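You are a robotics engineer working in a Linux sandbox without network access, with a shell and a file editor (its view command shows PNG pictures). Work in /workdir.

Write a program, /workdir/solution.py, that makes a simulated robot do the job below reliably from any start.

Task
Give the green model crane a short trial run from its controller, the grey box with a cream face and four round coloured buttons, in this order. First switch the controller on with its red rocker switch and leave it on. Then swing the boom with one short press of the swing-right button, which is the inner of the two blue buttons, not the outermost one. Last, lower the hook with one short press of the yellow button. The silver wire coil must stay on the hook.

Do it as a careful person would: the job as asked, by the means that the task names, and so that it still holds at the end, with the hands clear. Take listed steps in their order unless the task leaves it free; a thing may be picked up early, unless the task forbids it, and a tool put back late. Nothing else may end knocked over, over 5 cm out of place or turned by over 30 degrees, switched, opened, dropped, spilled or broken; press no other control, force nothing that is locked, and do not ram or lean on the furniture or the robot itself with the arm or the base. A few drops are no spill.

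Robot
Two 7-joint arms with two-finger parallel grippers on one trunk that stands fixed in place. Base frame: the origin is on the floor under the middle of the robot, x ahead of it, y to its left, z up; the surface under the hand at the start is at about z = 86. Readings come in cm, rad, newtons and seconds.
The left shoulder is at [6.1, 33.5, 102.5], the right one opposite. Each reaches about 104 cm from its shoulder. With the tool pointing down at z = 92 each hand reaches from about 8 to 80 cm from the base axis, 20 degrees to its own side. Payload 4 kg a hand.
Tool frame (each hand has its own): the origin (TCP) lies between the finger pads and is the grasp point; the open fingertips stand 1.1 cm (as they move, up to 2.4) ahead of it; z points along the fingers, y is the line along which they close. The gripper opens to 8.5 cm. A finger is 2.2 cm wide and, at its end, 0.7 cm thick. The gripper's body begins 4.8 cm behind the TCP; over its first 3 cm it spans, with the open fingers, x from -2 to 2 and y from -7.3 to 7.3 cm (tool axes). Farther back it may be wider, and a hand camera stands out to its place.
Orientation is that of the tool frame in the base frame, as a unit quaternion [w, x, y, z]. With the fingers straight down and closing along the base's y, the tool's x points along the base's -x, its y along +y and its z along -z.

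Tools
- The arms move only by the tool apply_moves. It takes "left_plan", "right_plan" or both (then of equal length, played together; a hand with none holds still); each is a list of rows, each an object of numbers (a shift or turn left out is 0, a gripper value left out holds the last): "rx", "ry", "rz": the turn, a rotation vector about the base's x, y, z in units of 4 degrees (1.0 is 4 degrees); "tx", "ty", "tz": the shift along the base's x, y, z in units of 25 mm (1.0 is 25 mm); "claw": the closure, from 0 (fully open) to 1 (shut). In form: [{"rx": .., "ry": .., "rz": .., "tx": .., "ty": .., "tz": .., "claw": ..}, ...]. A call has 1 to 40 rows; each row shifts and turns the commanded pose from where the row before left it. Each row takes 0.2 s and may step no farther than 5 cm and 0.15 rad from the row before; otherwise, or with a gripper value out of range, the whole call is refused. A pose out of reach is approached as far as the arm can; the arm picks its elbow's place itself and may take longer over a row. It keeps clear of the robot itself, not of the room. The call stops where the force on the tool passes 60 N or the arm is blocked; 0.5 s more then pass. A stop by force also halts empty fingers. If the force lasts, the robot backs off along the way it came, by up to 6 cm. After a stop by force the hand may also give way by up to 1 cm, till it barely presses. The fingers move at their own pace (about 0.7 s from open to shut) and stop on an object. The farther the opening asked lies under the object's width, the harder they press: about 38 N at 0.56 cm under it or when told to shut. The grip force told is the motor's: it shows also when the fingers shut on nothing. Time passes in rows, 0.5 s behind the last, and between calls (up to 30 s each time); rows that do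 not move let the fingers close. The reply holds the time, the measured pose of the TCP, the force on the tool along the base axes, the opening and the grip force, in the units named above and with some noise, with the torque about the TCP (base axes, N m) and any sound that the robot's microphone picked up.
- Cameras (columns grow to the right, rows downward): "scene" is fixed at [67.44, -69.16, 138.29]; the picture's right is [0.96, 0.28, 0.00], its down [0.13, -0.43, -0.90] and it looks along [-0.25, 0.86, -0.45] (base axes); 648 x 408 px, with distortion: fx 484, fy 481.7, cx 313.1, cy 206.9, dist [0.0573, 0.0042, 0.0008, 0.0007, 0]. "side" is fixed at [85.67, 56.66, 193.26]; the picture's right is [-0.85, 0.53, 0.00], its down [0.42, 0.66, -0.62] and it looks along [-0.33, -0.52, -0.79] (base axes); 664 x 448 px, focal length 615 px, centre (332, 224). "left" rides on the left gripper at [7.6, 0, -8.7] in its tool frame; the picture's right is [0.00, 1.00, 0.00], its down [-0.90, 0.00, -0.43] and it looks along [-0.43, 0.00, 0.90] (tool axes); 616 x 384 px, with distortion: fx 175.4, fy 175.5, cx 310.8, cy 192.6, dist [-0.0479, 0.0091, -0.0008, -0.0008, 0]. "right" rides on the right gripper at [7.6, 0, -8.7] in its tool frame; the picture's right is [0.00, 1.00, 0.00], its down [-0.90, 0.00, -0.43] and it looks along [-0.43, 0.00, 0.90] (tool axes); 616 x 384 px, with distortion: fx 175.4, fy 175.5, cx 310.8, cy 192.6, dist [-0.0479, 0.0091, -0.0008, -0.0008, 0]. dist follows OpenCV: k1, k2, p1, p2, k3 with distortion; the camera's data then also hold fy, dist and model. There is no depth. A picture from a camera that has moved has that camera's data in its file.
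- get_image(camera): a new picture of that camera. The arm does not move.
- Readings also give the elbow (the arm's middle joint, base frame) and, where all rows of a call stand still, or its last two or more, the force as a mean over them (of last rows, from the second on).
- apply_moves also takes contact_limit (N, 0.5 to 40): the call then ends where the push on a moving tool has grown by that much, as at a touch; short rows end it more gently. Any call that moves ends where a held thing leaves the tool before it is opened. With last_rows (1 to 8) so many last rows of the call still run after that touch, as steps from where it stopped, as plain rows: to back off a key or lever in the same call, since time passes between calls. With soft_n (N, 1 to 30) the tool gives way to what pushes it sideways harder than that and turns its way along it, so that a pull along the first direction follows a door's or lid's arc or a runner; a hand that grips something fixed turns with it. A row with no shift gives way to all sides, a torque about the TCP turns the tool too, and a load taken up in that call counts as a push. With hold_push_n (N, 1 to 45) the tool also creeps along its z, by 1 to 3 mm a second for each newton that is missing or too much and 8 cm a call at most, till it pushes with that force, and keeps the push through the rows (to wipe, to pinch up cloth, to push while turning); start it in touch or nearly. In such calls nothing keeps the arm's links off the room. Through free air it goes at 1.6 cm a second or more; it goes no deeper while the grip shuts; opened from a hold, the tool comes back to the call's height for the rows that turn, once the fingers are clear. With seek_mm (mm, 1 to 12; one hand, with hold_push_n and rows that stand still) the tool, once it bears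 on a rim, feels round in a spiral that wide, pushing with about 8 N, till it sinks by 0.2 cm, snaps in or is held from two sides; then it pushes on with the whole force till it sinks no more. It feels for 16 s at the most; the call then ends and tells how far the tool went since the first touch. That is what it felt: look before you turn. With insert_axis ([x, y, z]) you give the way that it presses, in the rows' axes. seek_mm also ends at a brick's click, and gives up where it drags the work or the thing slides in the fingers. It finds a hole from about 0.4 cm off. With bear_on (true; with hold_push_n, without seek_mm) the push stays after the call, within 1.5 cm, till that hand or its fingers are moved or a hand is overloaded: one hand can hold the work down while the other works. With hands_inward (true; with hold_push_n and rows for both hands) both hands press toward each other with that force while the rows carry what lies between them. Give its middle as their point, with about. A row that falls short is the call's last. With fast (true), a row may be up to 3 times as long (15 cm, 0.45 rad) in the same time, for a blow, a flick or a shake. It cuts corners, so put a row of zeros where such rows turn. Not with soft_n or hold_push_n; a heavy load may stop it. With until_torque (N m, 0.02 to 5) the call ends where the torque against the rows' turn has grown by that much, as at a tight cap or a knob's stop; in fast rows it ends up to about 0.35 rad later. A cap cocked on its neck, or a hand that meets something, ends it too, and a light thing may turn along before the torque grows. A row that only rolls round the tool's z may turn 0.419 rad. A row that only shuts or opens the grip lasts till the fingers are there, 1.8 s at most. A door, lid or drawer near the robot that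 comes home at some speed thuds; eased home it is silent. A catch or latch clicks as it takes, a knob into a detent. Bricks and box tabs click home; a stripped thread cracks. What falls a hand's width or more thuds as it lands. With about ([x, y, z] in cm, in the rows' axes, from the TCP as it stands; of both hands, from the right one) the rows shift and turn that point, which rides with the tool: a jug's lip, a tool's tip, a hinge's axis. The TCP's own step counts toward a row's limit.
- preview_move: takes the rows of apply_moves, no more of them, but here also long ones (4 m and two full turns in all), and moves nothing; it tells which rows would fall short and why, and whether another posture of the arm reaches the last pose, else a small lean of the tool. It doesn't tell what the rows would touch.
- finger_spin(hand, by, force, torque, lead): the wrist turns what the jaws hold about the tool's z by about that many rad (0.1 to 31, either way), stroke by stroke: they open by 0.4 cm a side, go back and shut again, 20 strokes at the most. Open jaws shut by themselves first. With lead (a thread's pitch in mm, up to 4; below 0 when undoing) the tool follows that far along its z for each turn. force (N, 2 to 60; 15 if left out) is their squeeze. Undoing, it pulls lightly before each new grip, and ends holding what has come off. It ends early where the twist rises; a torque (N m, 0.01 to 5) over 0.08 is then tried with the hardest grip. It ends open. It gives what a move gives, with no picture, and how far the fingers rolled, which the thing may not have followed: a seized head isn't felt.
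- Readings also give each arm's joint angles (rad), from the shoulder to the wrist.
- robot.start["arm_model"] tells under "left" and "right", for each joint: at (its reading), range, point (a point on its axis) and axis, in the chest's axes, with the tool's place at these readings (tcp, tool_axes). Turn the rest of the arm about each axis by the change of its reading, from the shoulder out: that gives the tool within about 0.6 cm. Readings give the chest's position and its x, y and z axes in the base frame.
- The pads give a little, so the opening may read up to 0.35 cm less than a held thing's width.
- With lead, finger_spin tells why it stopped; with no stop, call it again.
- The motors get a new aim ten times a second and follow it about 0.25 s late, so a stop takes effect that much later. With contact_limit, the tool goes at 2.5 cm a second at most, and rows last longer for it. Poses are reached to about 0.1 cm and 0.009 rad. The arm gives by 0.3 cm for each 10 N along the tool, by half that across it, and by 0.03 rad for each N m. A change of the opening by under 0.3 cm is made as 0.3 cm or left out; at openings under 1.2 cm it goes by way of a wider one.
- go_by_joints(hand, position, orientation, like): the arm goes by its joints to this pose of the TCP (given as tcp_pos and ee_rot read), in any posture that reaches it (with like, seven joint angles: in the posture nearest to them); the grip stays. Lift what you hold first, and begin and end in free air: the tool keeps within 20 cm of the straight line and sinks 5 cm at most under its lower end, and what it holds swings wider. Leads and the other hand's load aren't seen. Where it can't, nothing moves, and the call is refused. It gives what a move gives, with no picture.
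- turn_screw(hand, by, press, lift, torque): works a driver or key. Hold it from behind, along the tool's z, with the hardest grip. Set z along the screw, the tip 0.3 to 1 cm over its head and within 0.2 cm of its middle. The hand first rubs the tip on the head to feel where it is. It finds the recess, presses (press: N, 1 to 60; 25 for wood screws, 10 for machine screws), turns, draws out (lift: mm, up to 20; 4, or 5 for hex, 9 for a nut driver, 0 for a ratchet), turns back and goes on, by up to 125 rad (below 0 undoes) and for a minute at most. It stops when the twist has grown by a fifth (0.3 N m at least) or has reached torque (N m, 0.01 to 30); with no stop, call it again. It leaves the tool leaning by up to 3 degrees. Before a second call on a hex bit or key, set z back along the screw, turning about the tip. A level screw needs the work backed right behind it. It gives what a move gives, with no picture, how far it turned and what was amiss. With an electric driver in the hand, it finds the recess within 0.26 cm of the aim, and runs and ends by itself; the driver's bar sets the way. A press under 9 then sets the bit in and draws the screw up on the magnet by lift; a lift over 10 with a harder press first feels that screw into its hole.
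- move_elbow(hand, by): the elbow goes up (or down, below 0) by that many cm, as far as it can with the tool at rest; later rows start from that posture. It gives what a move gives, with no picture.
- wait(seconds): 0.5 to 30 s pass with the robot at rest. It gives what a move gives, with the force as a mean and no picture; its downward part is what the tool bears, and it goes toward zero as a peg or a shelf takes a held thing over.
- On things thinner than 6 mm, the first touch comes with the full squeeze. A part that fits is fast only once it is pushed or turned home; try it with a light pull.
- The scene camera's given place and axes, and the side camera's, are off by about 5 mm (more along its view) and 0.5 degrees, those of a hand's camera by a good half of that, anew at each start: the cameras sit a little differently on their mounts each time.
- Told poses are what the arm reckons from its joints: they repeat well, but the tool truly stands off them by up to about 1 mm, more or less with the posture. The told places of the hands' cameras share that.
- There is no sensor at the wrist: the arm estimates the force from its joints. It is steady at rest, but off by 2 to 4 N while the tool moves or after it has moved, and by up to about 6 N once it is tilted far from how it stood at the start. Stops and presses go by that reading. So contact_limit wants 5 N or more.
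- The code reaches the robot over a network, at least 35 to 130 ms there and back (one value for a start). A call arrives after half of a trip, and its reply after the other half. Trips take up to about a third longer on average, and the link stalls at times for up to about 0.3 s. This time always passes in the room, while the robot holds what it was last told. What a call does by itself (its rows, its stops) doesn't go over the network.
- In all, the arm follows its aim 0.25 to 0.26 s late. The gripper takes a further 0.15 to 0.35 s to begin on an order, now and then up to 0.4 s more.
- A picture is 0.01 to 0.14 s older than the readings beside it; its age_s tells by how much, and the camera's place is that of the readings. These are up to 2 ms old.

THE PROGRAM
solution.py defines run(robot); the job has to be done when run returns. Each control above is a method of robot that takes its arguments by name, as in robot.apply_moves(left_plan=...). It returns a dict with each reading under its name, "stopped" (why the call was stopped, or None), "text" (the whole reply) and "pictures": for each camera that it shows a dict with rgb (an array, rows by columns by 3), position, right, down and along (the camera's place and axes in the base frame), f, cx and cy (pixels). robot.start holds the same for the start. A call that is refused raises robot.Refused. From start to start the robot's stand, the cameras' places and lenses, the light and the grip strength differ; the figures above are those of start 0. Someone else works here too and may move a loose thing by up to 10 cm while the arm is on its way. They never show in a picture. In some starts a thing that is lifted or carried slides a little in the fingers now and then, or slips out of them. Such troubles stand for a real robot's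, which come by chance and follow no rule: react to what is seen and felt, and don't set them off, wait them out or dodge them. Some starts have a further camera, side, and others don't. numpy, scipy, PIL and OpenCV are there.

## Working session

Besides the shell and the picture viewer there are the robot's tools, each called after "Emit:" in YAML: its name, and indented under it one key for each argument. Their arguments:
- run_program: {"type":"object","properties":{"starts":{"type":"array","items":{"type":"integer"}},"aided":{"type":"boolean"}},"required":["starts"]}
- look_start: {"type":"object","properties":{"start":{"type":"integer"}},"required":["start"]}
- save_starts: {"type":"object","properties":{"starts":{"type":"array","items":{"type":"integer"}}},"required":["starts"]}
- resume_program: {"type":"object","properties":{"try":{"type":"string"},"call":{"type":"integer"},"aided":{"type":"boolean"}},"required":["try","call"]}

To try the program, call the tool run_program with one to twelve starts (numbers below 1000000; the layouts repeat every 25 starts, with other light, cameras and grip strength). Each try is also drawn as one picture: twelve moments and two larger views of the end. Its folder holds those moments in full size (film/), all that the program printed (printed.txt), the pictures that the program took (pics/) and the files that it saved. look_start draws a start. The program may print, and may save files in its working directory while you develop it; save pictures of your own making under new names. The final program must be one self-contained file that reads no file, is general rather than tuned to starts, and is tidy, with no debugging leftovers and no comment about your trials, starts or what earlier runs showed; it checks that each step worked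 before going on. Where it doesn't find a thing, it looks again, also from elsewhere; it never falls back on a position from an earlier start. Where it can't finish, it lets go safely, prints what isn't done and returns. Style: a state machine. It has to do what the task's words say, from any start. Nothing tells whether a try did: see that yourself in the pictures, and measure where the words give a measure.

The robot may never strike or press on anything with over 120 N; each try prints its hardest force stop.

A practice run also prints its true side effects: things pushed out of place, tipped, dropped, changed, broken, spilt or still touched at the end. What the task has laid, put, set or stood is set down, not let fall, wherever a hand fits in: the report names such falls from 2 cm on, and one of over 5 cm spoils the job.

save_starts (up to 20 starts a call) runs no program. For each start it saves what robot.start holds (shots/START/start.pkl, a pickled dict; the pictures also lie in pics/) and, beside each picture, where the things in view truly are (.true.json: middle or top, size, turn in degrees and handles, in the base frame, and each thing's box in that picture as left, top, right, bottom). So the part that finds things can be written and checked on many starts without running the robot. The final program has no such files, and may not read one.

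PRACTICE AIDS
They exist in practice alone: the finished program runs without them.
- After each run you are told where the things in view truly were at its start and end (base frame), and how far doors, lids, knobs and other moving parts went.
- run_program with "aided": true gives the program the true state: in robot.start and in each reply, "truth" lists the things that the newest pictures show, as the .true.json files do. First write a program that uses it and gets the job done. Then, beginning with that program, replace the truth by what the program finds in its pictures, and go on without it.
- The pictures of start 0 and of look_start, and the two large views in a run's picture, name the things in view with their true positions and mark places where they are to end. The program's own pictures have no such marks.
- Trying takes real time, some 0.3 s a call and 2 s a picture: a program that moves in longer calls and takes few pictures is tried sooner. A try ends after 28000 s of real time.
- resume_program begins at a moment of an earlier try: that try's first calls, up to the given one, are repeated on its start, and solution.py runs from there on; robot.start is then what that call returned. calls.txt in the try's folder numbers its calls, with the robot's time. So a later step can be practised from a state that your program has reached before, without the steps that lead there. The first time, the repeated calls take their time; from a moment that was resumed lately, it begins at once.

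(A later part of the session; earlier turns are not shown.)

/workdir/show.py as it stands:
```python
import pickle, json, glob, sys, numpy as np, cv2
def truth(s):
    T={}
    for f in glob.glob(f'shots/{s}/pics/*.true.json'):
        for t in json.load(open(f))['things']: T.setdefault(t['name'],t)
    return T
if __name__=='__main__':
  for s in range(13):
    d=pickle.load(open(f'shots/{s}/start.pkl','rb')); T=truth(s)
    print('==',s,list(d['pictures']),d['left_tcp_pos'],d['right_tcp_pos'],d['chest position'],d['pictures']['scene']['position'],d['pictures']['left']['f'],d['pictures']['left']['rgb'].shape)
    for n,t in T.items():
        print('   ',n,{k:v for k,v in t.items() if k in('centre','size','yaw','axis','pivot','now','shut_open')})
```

View /workdir/v/scene.png

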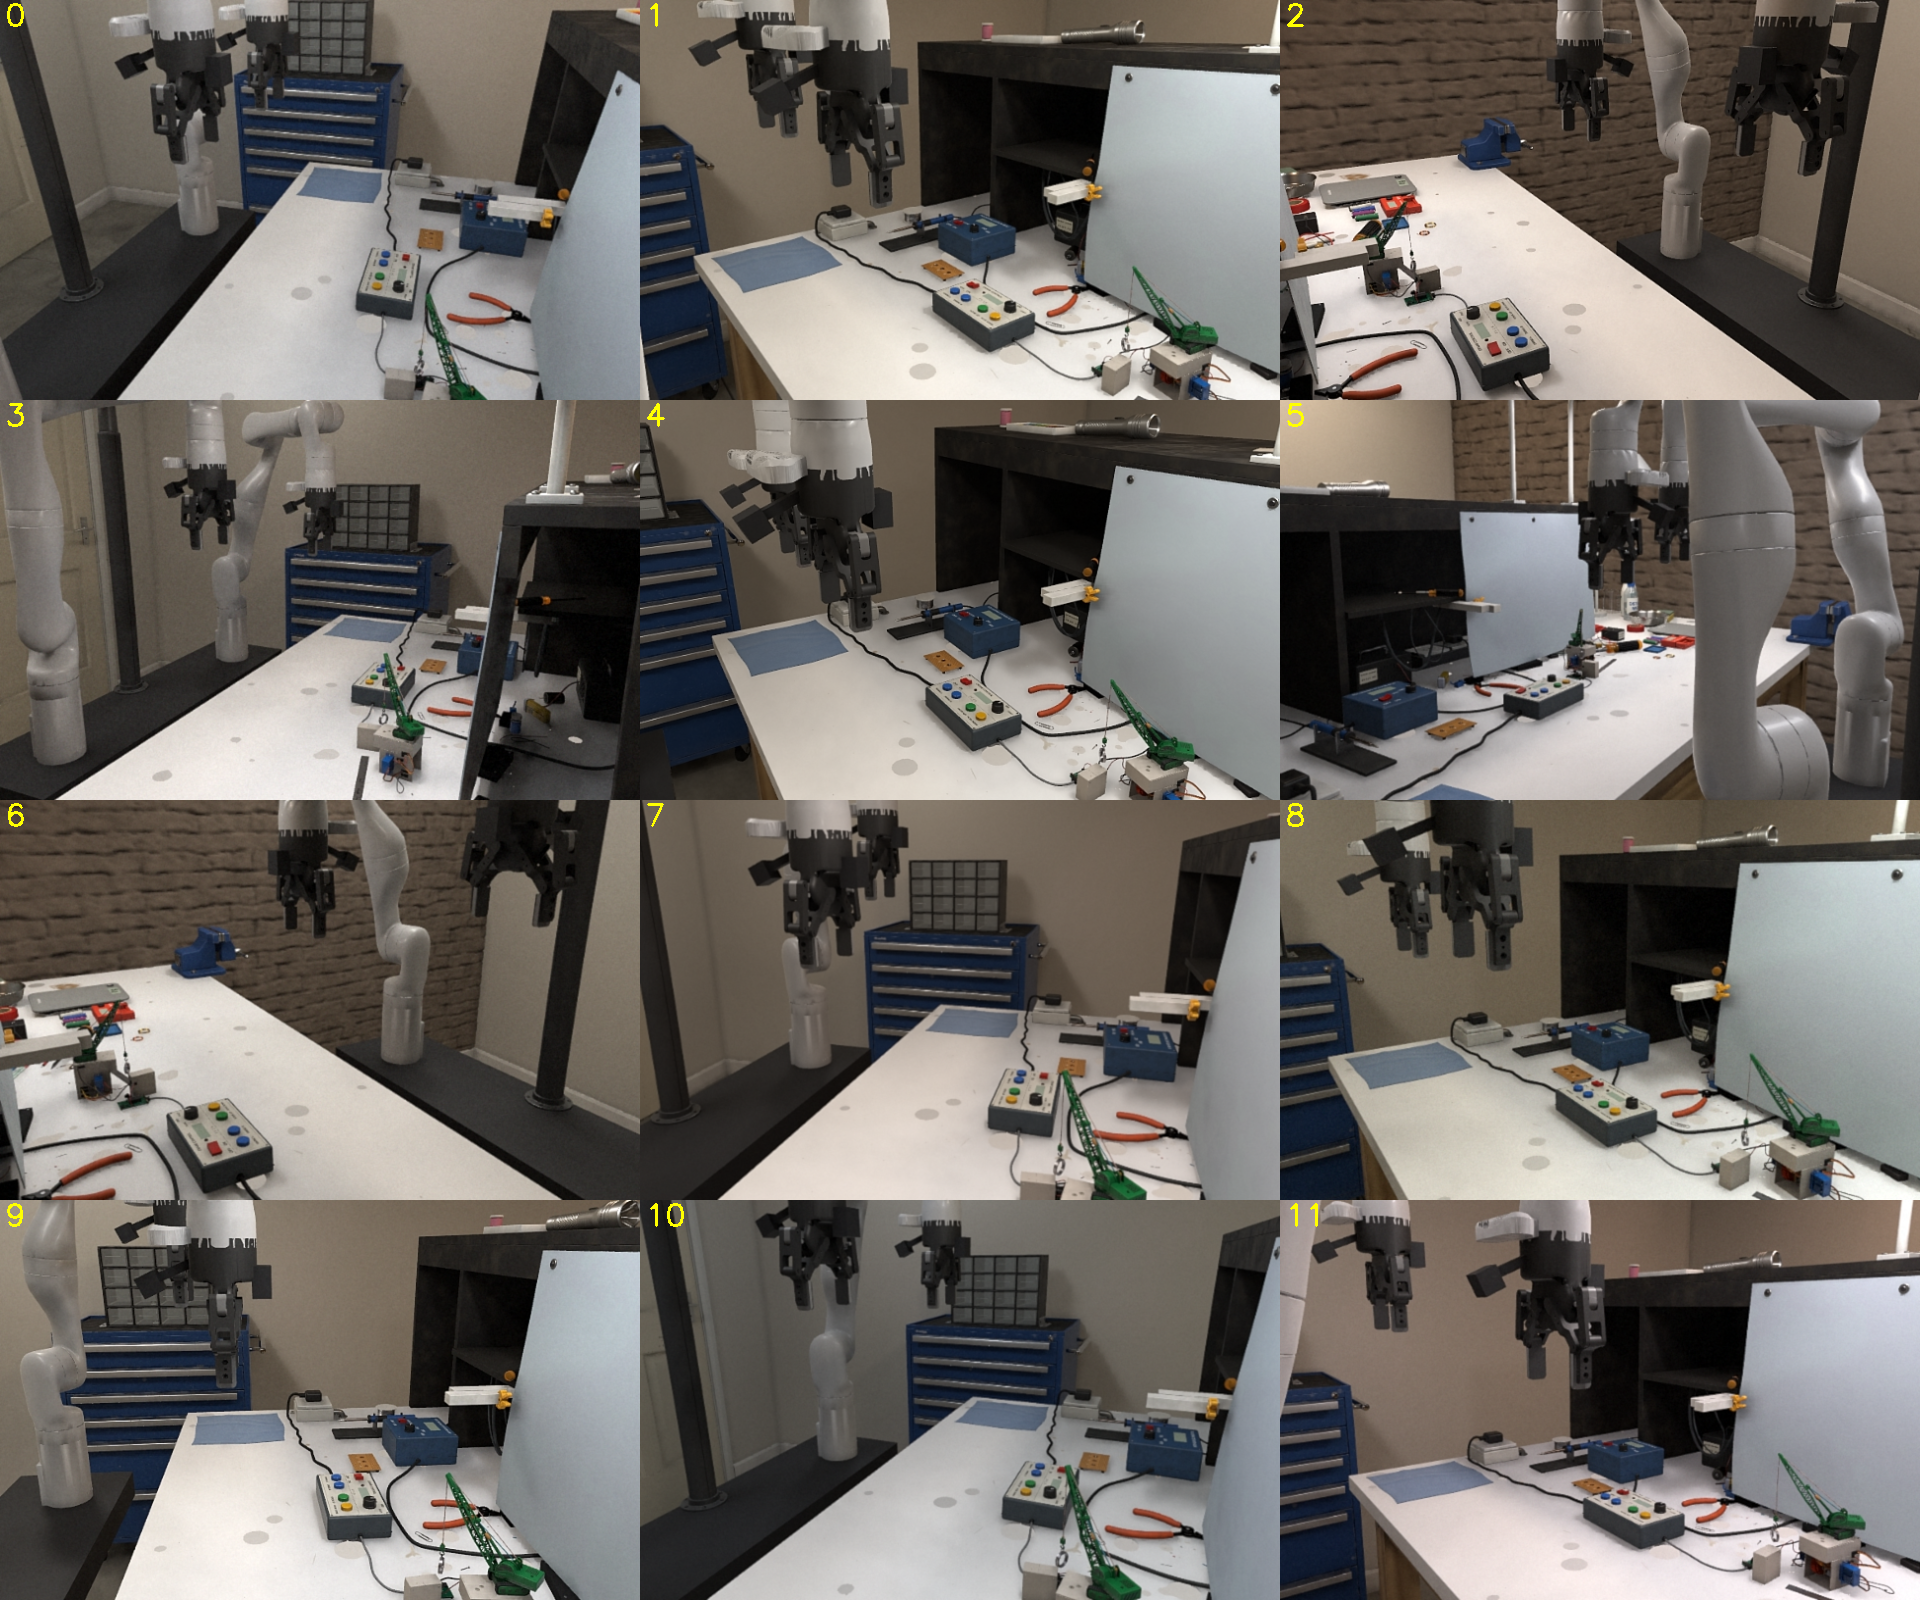

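View /workdir/v/left.png

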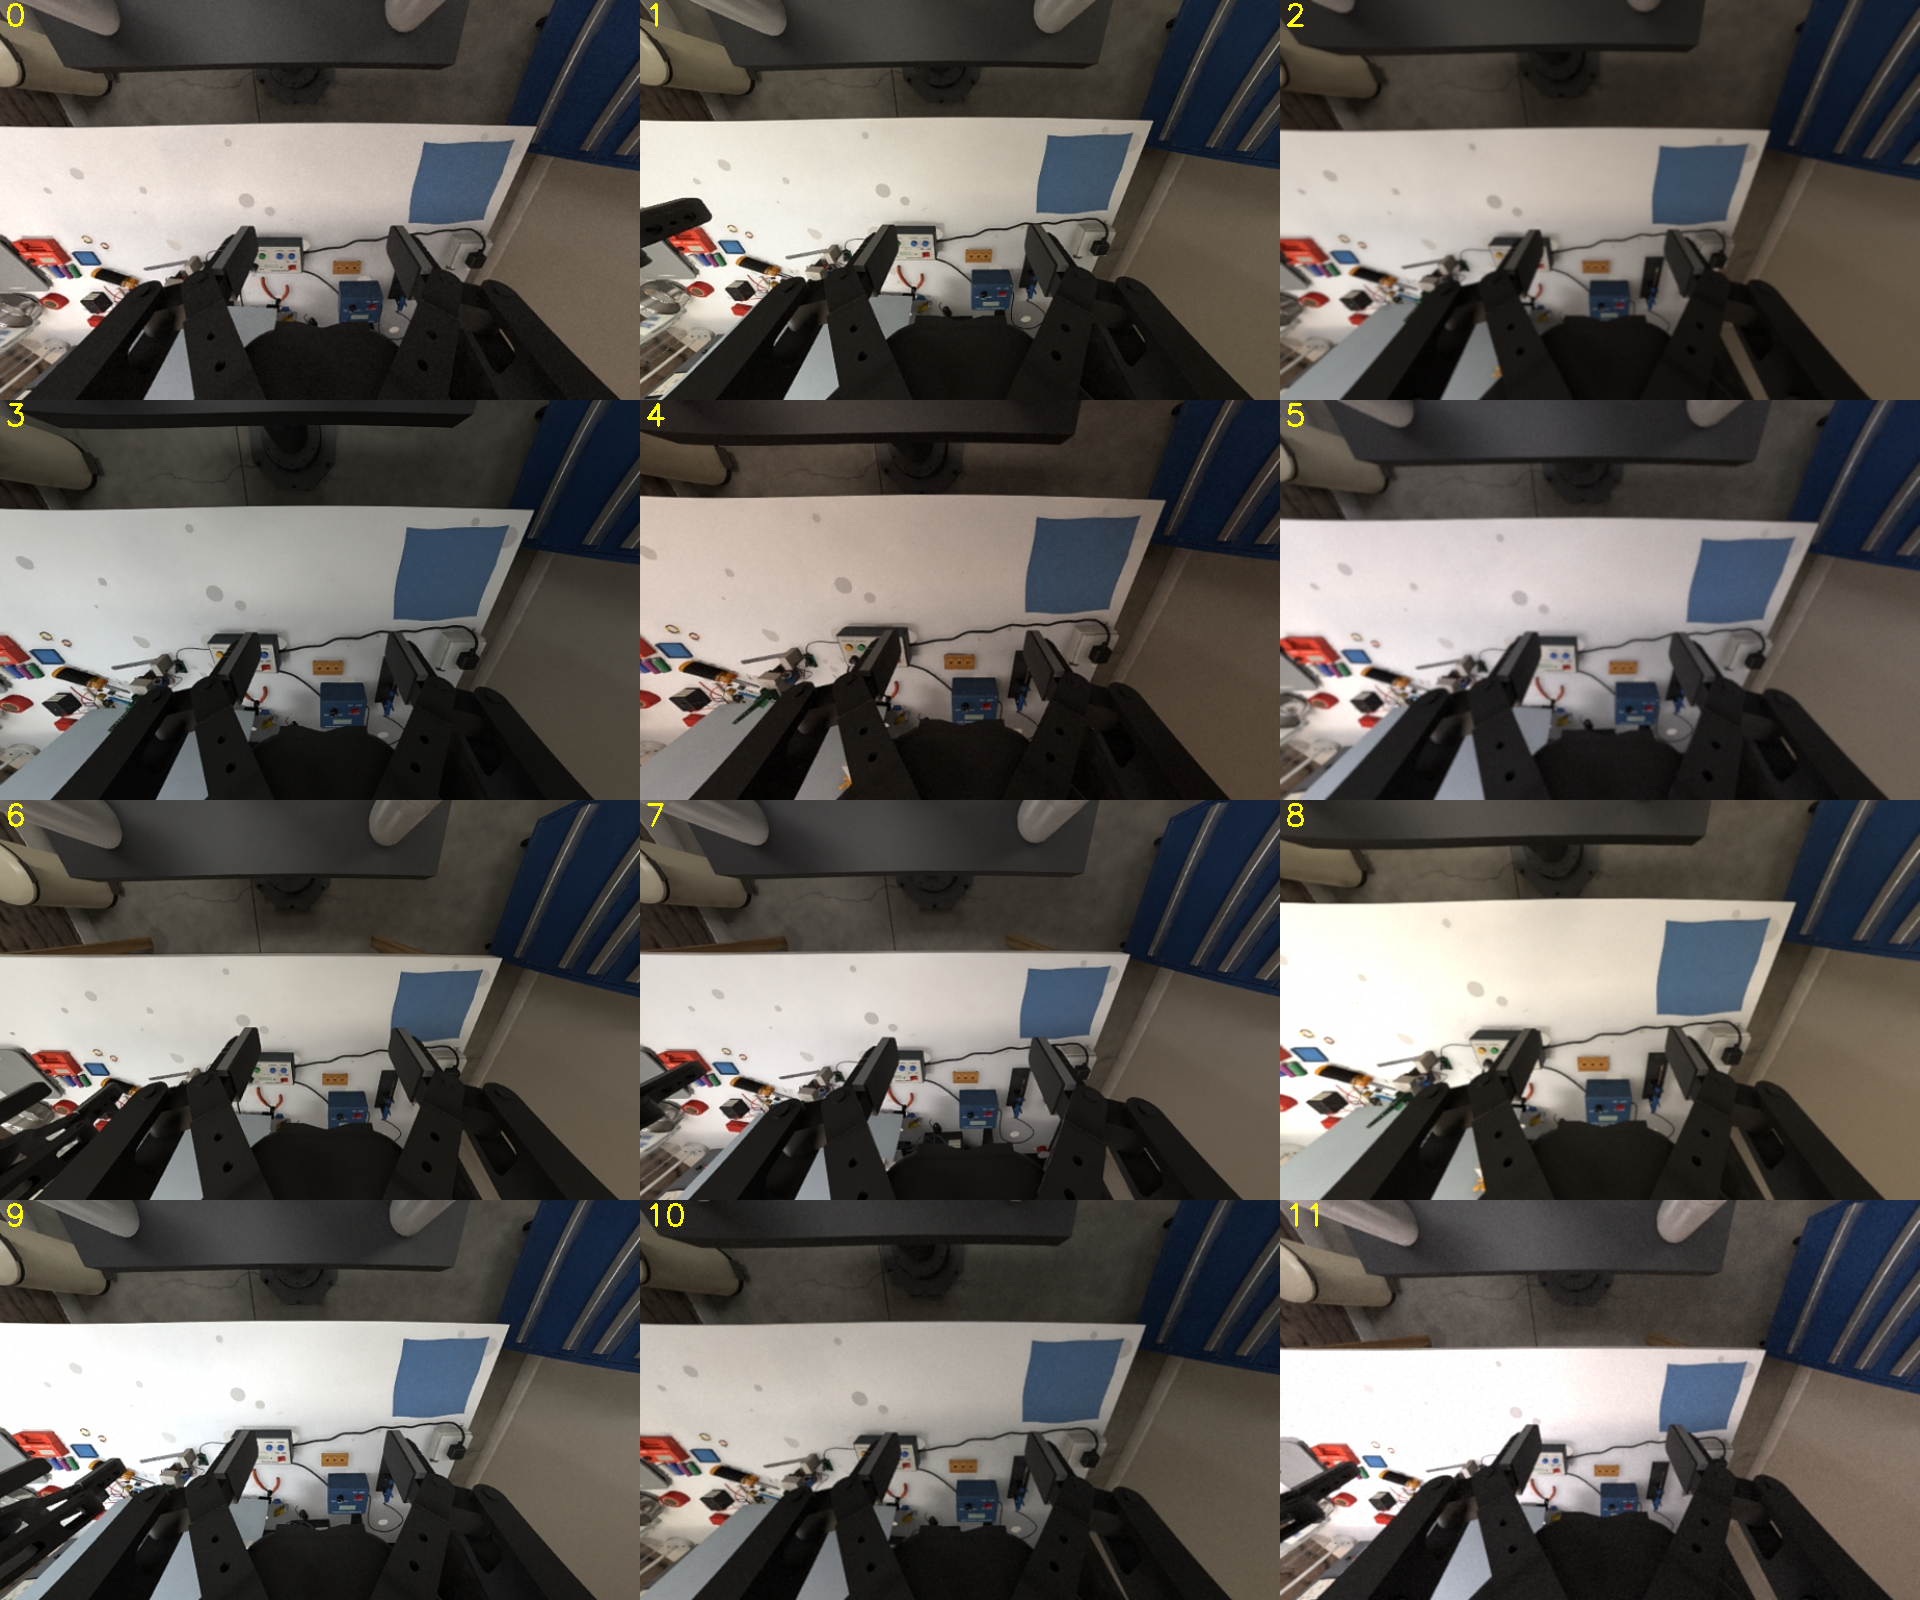

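```bash
cd /workdir; python3 -c "
from show import *
for s in range(13):
    T=truth(s); d=pickle.load(open(f'shots/{s}/start.pkl','rb'))
    print(s,T['crane controller']['centre'],T['crane controller']['yaw'],T.get('model crane',{}).get('centre'),list(d['pictures']))
N={}
for s in range(13):
    T=truth(s);c=np.array(T['crane controller']['centre'])
    for n,t in T.items(): N.setdefault(n,(np.round(np.array(t['centre'])-c,1),t.get('size'),t.get('foot_top_z'),t.get('top_z')))
for n,v in N.items(): print(n,v)
"
```

```text
0 [60.8, 2.2, 88.0] -90.0 None ['scene', 'right', 'left', 'side']
1 [60.8, -2.8, 88.0] -90.0 None ['scene', 'right', 'left', 'side']
2 [65.8, 2.2, 88.0] -90.0 None ['scene', 'right', 'left', 'side']
3 [65.8, -2.8, 88.0] -90.0 None ['scene', 'right', 'left', 'side']
4 [60.8, 2.2, 88.0] -90.0 None ['scene', 'right', 'left', 'side']
5 [60.8, -2.8, 88.0] -90.0 [71.4, -32.0, 89.8] ['scene', 'right', 'left', 'side']
6 [65.8, 2.2, 88.0] -90.0 None ['scene', 'right', 'left', 'side']
7 [65.8, -2.8, 88.0] -90.0 [76.4, -32.0, 89.8] ['scene', 'right', 'left', 'side']
8 [60.8, 2.2, 88.0] -90.0 None ['scene', 'right', 'left', 'side']
9 [60.8, -2.8, 88.0] -90.0 None ['scene', 'right', 'left', 'side']
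10 [65.8, 2.2, 88.0] -90.0 None ['scene', 'right', 'left', 'side']
11 [65.8, -2.8, 88.0] -90.0 None ['scene', 'right', 'left', 'side']
12 [60.8, 2.2, 88.0] -90.0 [71.4, -27.0, 89.8] ['scene', 'right', 'left', 'side']
crane power switch (array([2.1, 5.1, 2.3]), None, None, None)
swing right button (array([-1.6,  2.2,  2.3]), None, None, None)
hook down button (array([-1.6, -5.2,  2.3]), None, None, None)
solder coil (array([  6.5, -22.7,   3.7]), [2.0, 0.3, 2.5], [90.4, 93.0], None)
swing left button (array([-1.6,  5.2,  2.3]), None, None, None)
hook up button (array([-1.6, -2.2,  2.3]), None, None, None)
speed dial (array([ 1.9, -4.7,  2.7]), None, None, None)
crane hook (array([  6.5, -22.7,   5.7]), None, None, None)
crane controller (array([0., 0., 0.]), [16.2, 9.4, 4.0], [86.0, 90.0], None)
control cable (array([  0.9, -14.9,  -1.7]), None, None, 87.0)
crane controller cord (array([-4.1, 32.9, -1. ]), None, None, 92.0)
connector box (array([  4.4, -23.1,   0. ]), [2.0, 4.0, 4.0], [86.0, 90.0], None)
blue shop towel (array([-18.5,  44.1,  -1.9]), None, None, 86.2)
practice circuit board (array([ 6. , 19.8, -1.5]), [8.0, 5.0, 1.0], [86.0, 87.0], None)
crane boom (array([ 11.2, -27.6,   7.2]), None, None, None)
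driver board (array([  6.4, -20.3,  -1. ]), [2.7, 4.8, 1.9], [86.0, 87.9], None)
hoist line (array([  6.5, -22.7,   8.3]), None, None, None)
dark red supply wire (array([  9.1, -22.8,   0.7]), None, None, 89.9)
heat dial (array([15.1, 21.3,  4.9]), None, None, None)
soldering station switch (array([15.1, 26.8,  4.5]), None, None, None)
servo lead (array([ 10.6, -22.5,   1.3]), None, None, 92.0)
model crane (array([ 10.6, -29.2,   1.8]), [12.5, 7.0, 7.6], [86.0, 93.6], None)
paper clip (array([ 9.4, -7.4, -2. ]), [3.2, 0.9, 0.1], [86.0, 86.1], None)
crane controller plug (array([-0.5, 51.8,  2.3]), [3.6, 4.0, 4.3], [88.1, 92.4], None)
```

```bash
cd /workdir; cat > geo.py <<'E'
import numpy as np, cv2, pickle
def K(p): return np.array([[p['f'],0,p['cx']],[0,p.get('fy',p['f']),p['cy']],[0,0,1.]])
def D(p): return np.array(p.get('dist',np.zeros(5)),float)
def Rm(p): return np.array([p['right'],p['down'],p['along']],float)
def ray(p,uv):
    n=cv2.undistortPoints(np.array(uv,float).reshape(-1,1,2),K(p),D(p)).reshape(-1,2)
    d=np.c_[n,np.ones(len(n))]@Rm(p); return d/np.linalg.norm(d,axis=1)[:,None]
def proj(p,X):
    c=(np.array(X,float).reshape(-1,3)-np.array(p['position']))@Rm(p).T
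    return cv2.projectPoints(c,np.zeros(3),np.zeros(3),K(p),D(p))[0].reshape(-1,2)
def tri(obs):
    A=np.zeros((3,3));b=np.zeros(3)
    for o,d in obs:
        M=np.eye(3)-np.outer(d,d);A+=M;b+=M@o
    return np.linalg.solve(A,b)
def st(s): return pickle.load(open(f'shots/{s}/start.pkl','rb'))
E
python3 -c "
from geo import *
def o(s,u,v):
    p=st(s)['pictures']['scene'];h,w=p['rgb'].shape[:2]
    return np.array(p['position']),ray(p,[u*w/640,v*h/400])[0]
print('bar tip',tri([o(0,489,206),o(4,403,196),o(8,393,191)]))
print('boom tip',tri([o(0,429,294),o(4,473,281),o(8,472,255)]))
print('board top left corner',tri([o(0,622,73),o(4,476,67),o(8,459,64)]))
print('board bottom left corner',tri([o(4,447,272),o(8,435,285)]))
for s in range(13):
    print(s,[(c,round(p['f']),p['rgb'].shape[:2],p['position'].round(0).tolist()) for c,p in st(s)['pictures'].items() if c in('scene','side')])
"
cat > solution.py <<'E'
import numpy as np, pickle
from scipy.spatial.transform import Rotation as Rot
def rot(q): return Rot.from_quat([q[1],q[2],q[3],q[0]])
DOWN=Rot.from_matrix(np.diag([-1.,1,-1]))
def run(robot):
    st={'r':robot.start}
    def move(hand,pos,R=DOWN,claw=None,step=3.0,**kw):
        r=st['r'];p=np.array(r[hand+'_tcp_pos']);dr=(R*rot(r[hand+'_ee_rot']).inv()).as_rotvec();d=np.array(pos)-p
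        n=int(max(1,np.ceil(np.linalg.norm(d)/step),np.ceil(np.linalg.norm(dr)/0.12)))
        row=dict(zip(['tx','ty','tz'],map(float,d/n/2.5)));row.update(zip(['rx','ry','rz'],map(float,np.degrees(dr)/n/4)))
        if claw is not None: row['claw']=claw
        st['r']=robot.apply_moves(**{hand+'_plan':[row]*n+[{}]*2},**kw)
        print(st['r']['text']);print(list(st['r']), list(st['r'].get('pictures',{})));return st['r']
    T={t['name']:t for t in robot.start['truth']} if isinstance(robot.start['truth'],list) else robot.start['truth']
    print(T.keys())
    c=np.array(T['crane controller']['centre'])
    out=[]
    for d in ([-8,0,18],[-2,0,12],[0,0,8],[2,5,6],[-1.6,2.2,5.5]):
        r=move('left',c+d,claw=1.0)
        g=robot.get_image(camera='left');print(g['text'],list(g));out.append(g)
    move('left',c+[-5,5,20])
    pickle.dump(out,open('out.pkl','wb'))
E
```

```text
bar tip [ 75.00033953   2.96348421 105.18086629]
boom tip [ 67.83854749 -19.87490585 102.5160444 ]
board top left corner [ 86.90634658   1.5711465  125.92330143]
board bottom left corner [84.94590605  1.73302849 87.7186543 ]
0 [('scene', 484, (408, 648), [67.0, -69.0, 138.0]), ('side', 615, (448, 664), [86.0, 57.0, 193.0])]
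1 [('scene', 554, (408, 648), [11.0, -65.0, 133.0]), ('side', 615, (448, 664), [96.0, 10.0, 166.0])]
2 [('scene', 554, (408, 648), [87.0, 68.0, 133.0]), ('side', 615, (448, 664), [106.0, 20.0, 164.0])]
3 [('scene', 554, (408, 648), [96.0, -107.0, 132.0]), ('side', 555, (448, 664), [54.0, -66.0, 157.0])]
4 [('scene', 554, (408, 648), [19.0, -63.0, 138.0]), ('side', 615, (448, 664), [65.0, 43.0, 171.0])]
5 [('scene', 554, (408, 648), [-8.0, 83.0, 125.0]), ('side', 615, (448, 664), [80.0, 41.0, 157.0])]
6 [('scene', 554, (408, 648), [86.0, 65.0, 129.0]), ('side', 522, (448, 664), [94.0, -52.0, 150.0])]
7 [('scene', 519, (408, 648), [74.0, -78.0, 125.0]), ('side', 615, (448, 664), [106.0, -1.0, 166.0])]
8 [('scene', 554, (408, 648), [14.0, -64.0, 127.0]), ('side', 615, (448, 664), [90.0, 55.0, 148.0])]
9 [('scene', 551, (408, 648), [47.0, -79.0, 128.0]), ('side', 615, (448, 664), [79.0, 47.0, 153.0])]
10 [('scene', 505, (408, 648), [79.0, -71.0, 125.0]), ('side', 615, (448, 664), [88.0, 52.0, 155.0])]
11 [('scene', 554, (408, 648), [11.0, -68.0, 123.0]), ('side', 486, (448, 664), [98.0, -23.0, 170.0])]
12 [('scene', 554, (408, 648), [80.0, 65.0, 133.0]), ('side', 615, (448, 664), [113.0, 19.0, 199.0])]
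```

Emit:
run_program:
  starts: [0]
  aided: true

```text
start 0: the program ran to its end; ended at 11 s after 11 calls; force stops 0; side effects: none; picture: runs/002_start0/film.png
truly, at the start (base frame, cm): crane power switch middle [62.9, 7.3, 90.3], turned to -12.0 degrees (shut -12.0, open 12.0); swing right button middle [59.2, 4.4, 90.3], slid to -0.0 (shut 0.0, open 0.3); hook down button middle [59.2, -3.0, 90.3], slid to -0.0 (shut 0.0, open 0.3); solder coil middle [67.3, -20.5, 91.7], turned -118.0 degrees; swing left button middle [59.2, 7.4, 90.3], slid to -0.0 (shut 0.0, open 0.3); hook up button middle [59.2, 0.0, 90.3], slid to -0.0 (shut 0.0, open 0.3); speed dial middle [62.7, -2.5, 90.7], turned to -0.0 degrees (shut -60.0, open 60.0); crane hook middle [67.3, -20.5, 93.7], turned to -0.0 degrees (shut -100.0, open 100.0); crane controller middle [60.8, 2.2, 88.0], turned -90.0 degrees; control cable middle [61.7, -12.7, 86.3]; crane controller cord middle [56.7, 35.1, 87.0]; connector box middle [65.2, -20.9, 88.0], turned -85.0 degrees; blue shop towel middle [42.3, 46.3, 86.1], its own corners [[31.6, 56.0, 86.2], [32.4, 36.2, 86.1], [52.3, 37.0, 86.1], [51.5, 56.7, 86.2]], 100% lying open; practice circuit board middle [66.8, 22.0, 86.5], turned -90.0 degrees; crane boom middle [72.0, -25.4, 95.2], turned to -0.0 degrees (shut 0.0, open 360.0); driver board middle [67.2, -18.1, 87.0], turned -90.0 degrees
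truly, at the end (base frame, cm): crane power switch middle [62.9, 7.3, 90.3], turned to -12.0 degrees (shut -12.0, open 12.0); swing right button middle [59.2, 4.4, 90.3], slid to -0.0 (shut 0.0, open 0.3); hook down button middle [59.2, -3.0, 90.3], slid to -0.0 (shut 0.0, open 0.3); solder coil middle [67.3, -20.5, 91.7], turned -118.0 degrees; swing left button middle [59.2, 7.4, 90.3], slid to -0.0 (shut 0.0, open 0.3); hook up button middle [59.2, 0.0, 90.3], slid to -0.0 (shut 0.0, open 0.3); speed dial middle [62.7, -2.5, 90.7], turned to -0.0 degrees (shut -60.0, open 60.0); crane controller middle [60.8, 2.2, 88.0], turned -90.0 degrees; yellow spring clamp middle [82.3, -0.9, 106.2], turned -90.0 degrees; clamp jaw middle [82.3, -0.6, 104.7], turned to -3.4 degrees (shut -50.0, open 14.0); practice circuit board middle [66.8, 22.0, 86.5], turned -90.0 degrees; control cable middle [61.7, -12.7, 86.3]; heat dial middle [75.9, 23.5, 92.9], turned to -60.0 degrees (shut -60.0, open 60.0); orange pliers middle [77.3, -1.1, 86.5], turned -90.0 degrees; pliers handle middle [78.6, 3.0, 86.6], turned to 0.0 degrees (shut 0.0, open 32.0); small flat screwdriver middle [90.1, 6.6, 108.3], turned 36.0 degrees
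truly, parts that move: crane power switch turns from -12 (shut) to 12 (open) degrees: -12 at the start, -12 to -12 on the way, -12 at the end; swing right button slides from 0 (shut) to 3 (open) mm: -0 at the start, -0 to -0 on the way, -0 at the end; hook down button slides from 0 (shut) to 3 (open) mm: -0 at the start, -0 to -0 on the way, -0 at the end; swing left button slides from 0 (shut) to 3 (open) mm: -0 at the start, -0 to -0 on the way, -0 at the end; hook up button slides from 0 (shut) to 3 (open) mm: -0 at the start, -0 to -0 on the way, -0 at the end; speed dial turns from -60 (shut) to 60 (open) degrees: -0 at the start, -0 to -0 on the way, -0 at the end; crane hook turns from -100 (shut) to 100 (open) degrees: -0 at the start, -0 to -0 on the way, -0 at the end; crane boom turns from 0 (shut) to 360 (open) degrees: -0 at the start, -0 to -0 on the way, -0 at the end
wrist_torque: [0.03, 0.18, -0.08]
left_opening: 0.0
left_finger_force: 23.0
left_joint angles: [0.328, 0.822, -0.375, 1.019, 0.278, 1.344, 2.484]
left_elbow: [35.2, 23.69, 131.3]
right_tcp_pos: [34.82, -14.18, 117.0]
right_ee_rot: [-0.002, -0.002, 1.0, -0.001]
right_ft_force: [0.0, -0.2, 0.4]
right_mean force: [0.02, -0.07, 0.44]
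right_wrist_torque: [0.09, -0.12, 0.04]
right_opening: 8.52
right_finger_force: 0.1
right_joint angles: [0.583, 0.079, 0.009, 1.381, 0.0, 1.688, 2.573]
right_elbow: [9.1, -31.61, 144.41]
left joints allow a turn about the tool's z of: [0.698, -6.109]
chest position: [0.01, 0.0, 102.51]
chest axes: [[1.0, 0.0, 0.0], [0.0, 1.0, 0.0], [0.0, 0.0, 1.0]]
['stopped', 'text', 't', 'left_tcp_pos', 'left_ee_rot', 'left_ft_force', 'left_mean force', 'left_wrist_torque', 'left_opening', 'left_finger_force', 'left_joint angles', 'left_elbow', 'right_tcp_pos', 'right_ee_rot', 'right_ft_force', 'right_mean force', 'right_wrist_torque', 'right_opening', 'right_finger_force', 'right_joint angles', 'right_elbow', "left joints allow a turn about the tool's z of", 'chest position', 'chest axes', 'truth', 'pictures'] []
taken ['stopped', 'text', 'taken', 'truth', 'pictures']
t: 10.8
left_tcp_pos: [55.81, 7.14, 107.93]
left_ee_rot: [0.001, 0.002, 1.0, 0.002]
left_ft_force: [-0.5, -0.8, 0.7]
left_mean force: [-0.55, -0.58, 0.92]
left_wrist_torque: [0.03, -0.01, -0.18]
left_opening: 0.0
left_finger_force: 22.2
left_joint angles: [0.323, 0.658, -0.38, 0.855, 0.234, 1.662, 2.538]
left_elbow: [30.4, 25.41, 135.9]
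right_tcp_pos: [34.82, -14.18, 117.0]
right_ee_rot: [-0.002, -0.002, 1.0, -0.001]
right_ft_force: [0.2, -0.4, 0.6]
right_mean force: [0.2, -0.46, 0.59]
right_wrist_torque: [0.1, -0.09, 0.05]
right_opening: 8.52
right_finger_force: 0.1
right_joint angles: [0.583, 0.079, 0.009, 1.381, 0.0, 1.688, 2.573]
right_elbow: [9.1, -31.61, 144.41]
left joints allow a turn about the tool's z of: [0.524, -6.109]
chest position: [0.01, 0.0, 102.51]
chest axes: [[1.0, 0.0, 0.0], [0.0, 1.0, 0.0], [0.0, 0.0, 1.0]]
['stopped', 'text', 't', 'left_tcp_pos', 'left_ee_rot', 'left_ft_force', 'left_mean force', 'left_wrist_torque', 'left_opening', 'left_finger_force', 'left_joint angles', 'left_elbow', 'right_tcp_pos', 'right_ee_rot', 'right_ft_force', 'right_mean force', 'right_wrist_torque', 'right_opening', 'right_finger_force', 'right_joint angles', 'right_elbow', "left joints allow a turn about the tool's z of", 'chest position', 'chest axes', 'truth', 'pictures'] []
```

```bash
cd /workdir; ls -R runs/002_start0 | head -50; cat runs/002_start0/calls.txt | cut -c1-200; python3 -c "
import pickle,cv2,numpy as np
o=pickle.load(open('runs/002_start0/out.pkl','rb'))
ims=[cv2.resize(g['pictures']['left']['rgb'][:,:,::-1],None,fx=1.5,fy=1.5,interpolation=cv2.INTER_CUBIC) for g in o]
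cv2.imwrite('v/a.png',np.vstack([np.hstack(ims[0:2]),np.hstack(ims[3:5])]))
print(o[0]['text'],o[0]['taken'])
"
```

```text
runs/002_start0:
calls.txt
film
film.png
out.pkl
pics
printed.txt
solution.py

runs/002_start0/film:
00_0s.png
01_0s.png
02_0s.png
03_6s.png
04_6s.png
05_6s.png
06_6s.png
07_6s.png
08_6s.png
09_11s.png
10_11s.png
11_11s.png

runs/002_start0/pics:
000_left.json
000_left.png
000_right.json
000_right.png
000_scene.json
000_scene.png
000_side.json
000_side.png
002_left.json
002_left.png
004_left.json
004_left.png
007_left.json
007_left.png
009_left.json
009_left.png
011_left.json
011_left.png
1 2.8 s apply_moves
2 2.8 s get_image
3 4.4 s apply_moves
4 4.4 s get_image
5 5.8 s apply_moves
6 5.8 s get_image
7 7.2 s apply_moves
8 7.2 s get_image
9 8.6 s apply_moves
10 8.6 s get_image
11 10.8 s apply_moves
taken 
```

View /workdir/v/a.png

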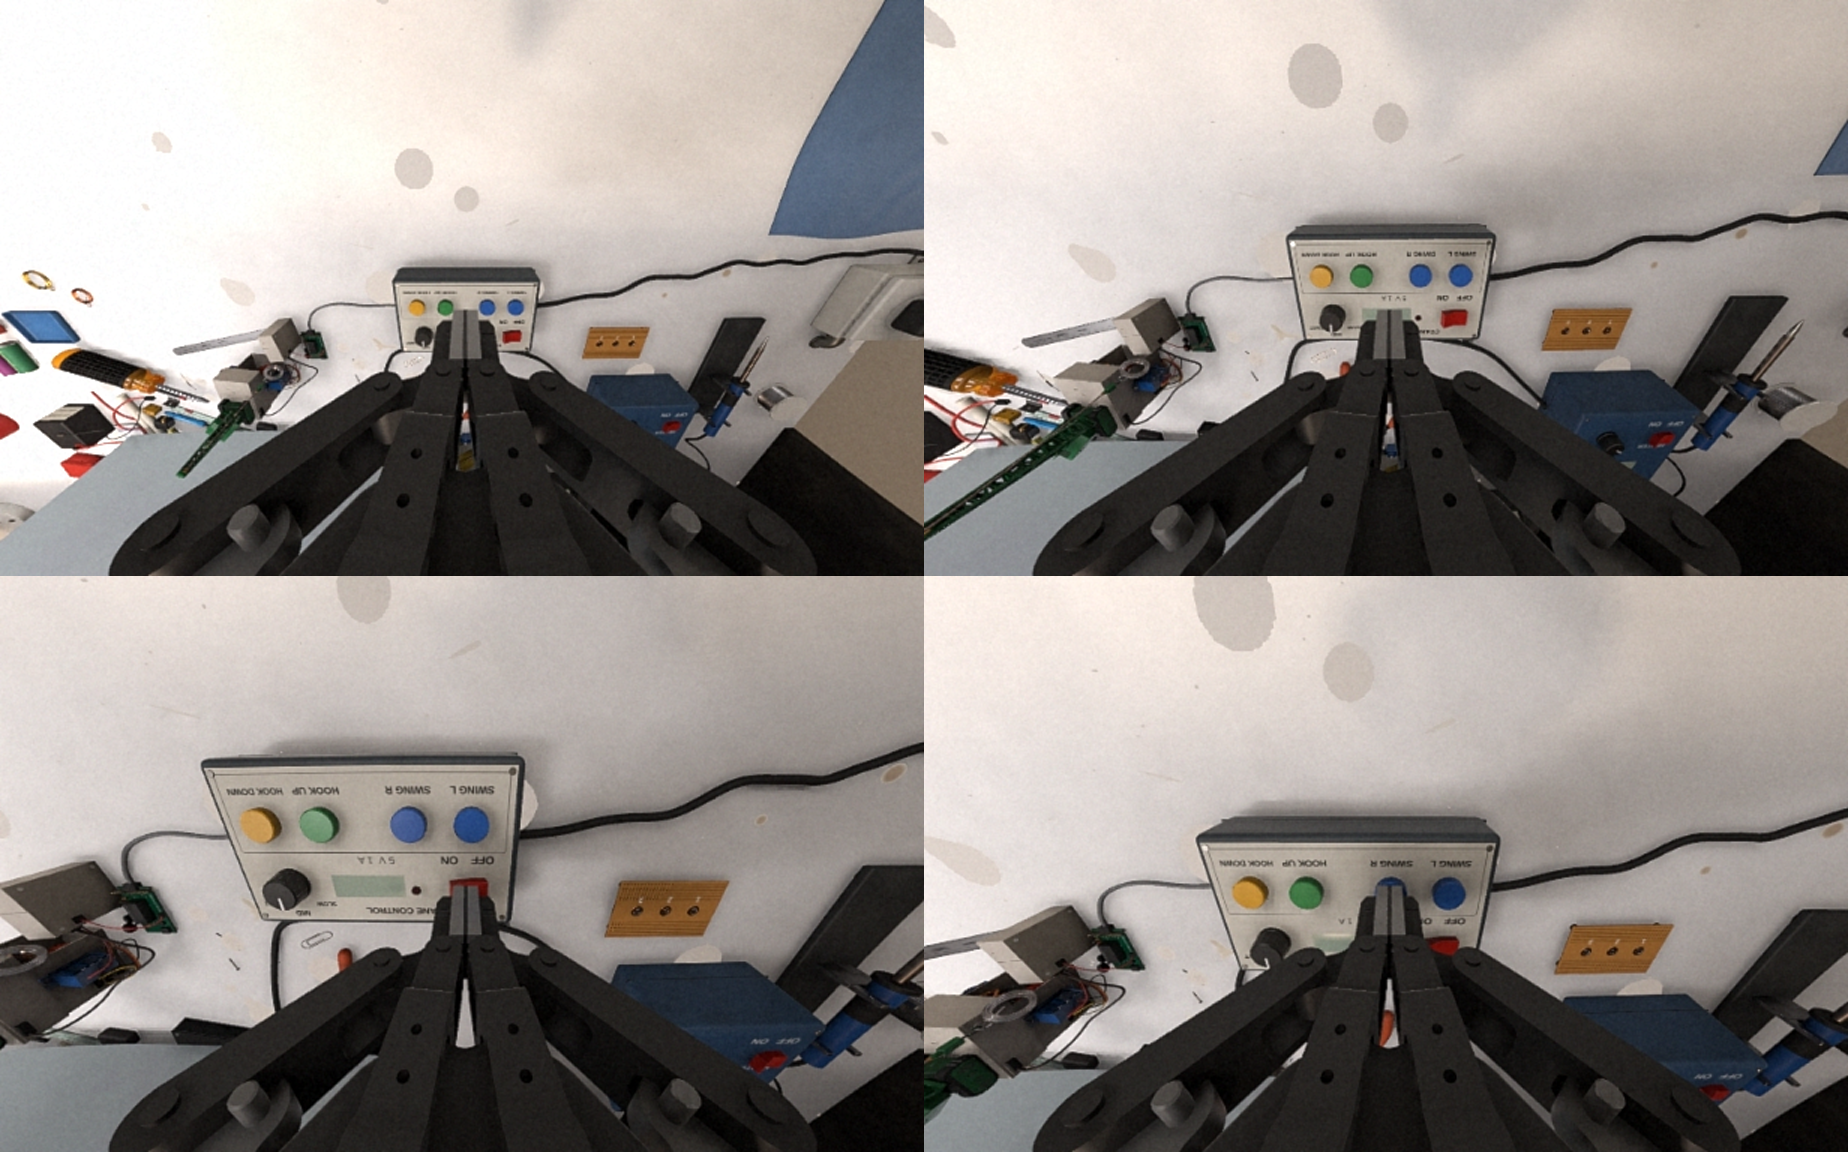

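View /workdir/runs/002_start0/film.png

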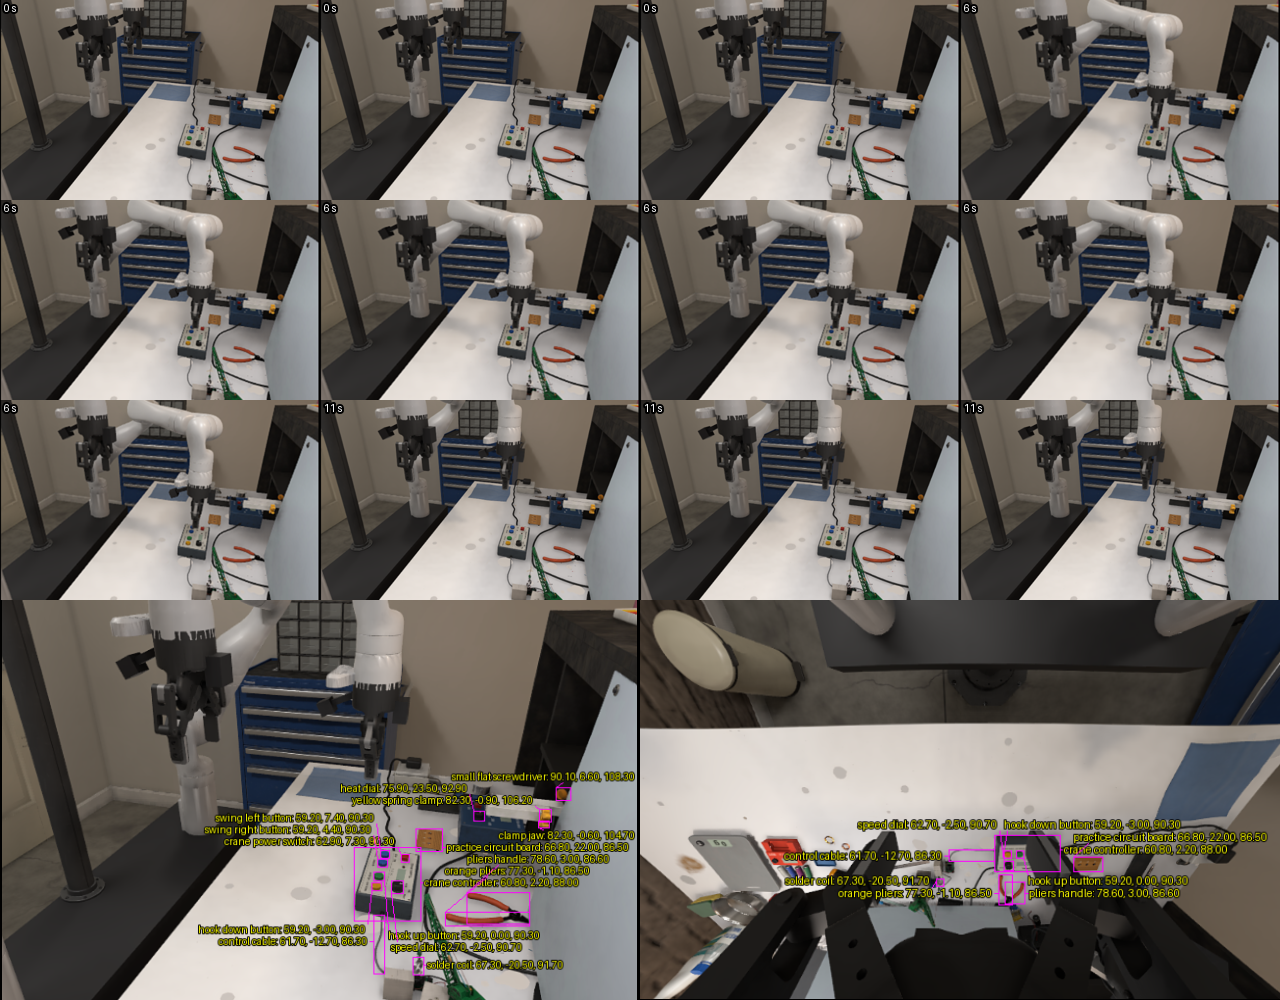

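```bash
cd /workdir; cat > exp_head.py <<'E'
import numpy as np, pickle
from scipy.spatial.transform import Rotation as Rot
def rot(q): return Rot.from_quat([q[1],q[2],q[3],q[0]])
DOWN=Rot.from_matrix(np.diag([-1.,1,-1]))
st={}
T={}
def upd(r):
    for t in r.get('truth',[]): T[t['name']]=t
def move(robot,hand,pos,R=DOWN,claw=None,step=3.0,**kw):
    r=st['r'];p=np.array(r[hand+'_tcp_pos']);dr=(R*rot(r[hand+'_ee_rot']).inv()).as_rotvec();d=np.array(pos)-p
    n=int(max(1,np.ceil(np.linalg.norm(d)/step),np.ceil(np.linalg.norm(dr)/0.12)))
    row=dict(zip(['tx','ty','tz'],map(float,d/n/2.5)));row.update(zip(['rx','ry','rz'],map(float,np.degrees(dr)/n/4)))
    if claw is not None: row['claw']=claw
    return rows(robot,hand,[row]*n+[{}]*2,**kw)
def rows(robot,hand,plan,**kw):
    st['r']=r=robot.apply_moves(**{hand+'_plan':plan},**kw);upd(r);return r
def say(hand,*names):
    r=st['r']
    extra={k:v for k,v in r.items() if k not in('text','truth','pictures','t') and not k.startswith(('left','right','chest')) and v}
    print(r['t'],r[hand+'_tcp_pos'],r.get(hand+'_mean force',r[hand+'_ft_force']),[T.get(n,{}).get('now') for n in names],extra)
def pic(robot,c):
    g=robot.get_image(camera=c);upd(g);return g['pictures'][c]
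E
cat exp_head.py > solution.py; cat >> solution.py <<'E'
def run(robot):
    st['r']=robot.start;upd(robot.start)
    c=np.array(T['crane controller']['centre']);out=[]
    move(robot,'left',c+[-4,2,12],claw=1.0)
    out.append(pic(robot,'left'))
    b=np.array(T['swing right button']['centre'])
    move(robot,'left',b+[0,0,5]);move(robot,'left',b+[0,0,3.0])
    for i in range(25):
        r=rows(robot,'left',[{'tz':-0.02},{},{},{}]);say('left','swing right button')
        if abs(r['left_mean force'][2])>14: break
    for i in range(8):
        r=rows(robot,'left',[{'tz':0.04},{},{},{}]);say('left','swing right button')
    move(robot,'left',b+[0,0,5])
    b=np.array(T['crane power switch']['pivot'])+[0,-1.0,0]
    move(robot,'left',b+[0,0,6]);out.append(pic(robot,'left'));move(robot,'left',b+[0,0,3.6])
    for i in range(30):
        r=rows(robot,'left',[{'tz':-0.02},{},{},{}]);say('left','crane power switch')
        if abs(r['left_mean force'][2])>14: break
    move(robot,'left',b+[0,0,6]);say('left','crane power switch')
    move(robot,'left',c+[5,2,6]);out.append(pic(robot,'left'))
    move(robot,'left',c+[-4,2,12]);out.append(pic(robot,'left'))
    pickle.dump(out,open('out.pkl','wb'))
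E
```

```text
(no output)
```

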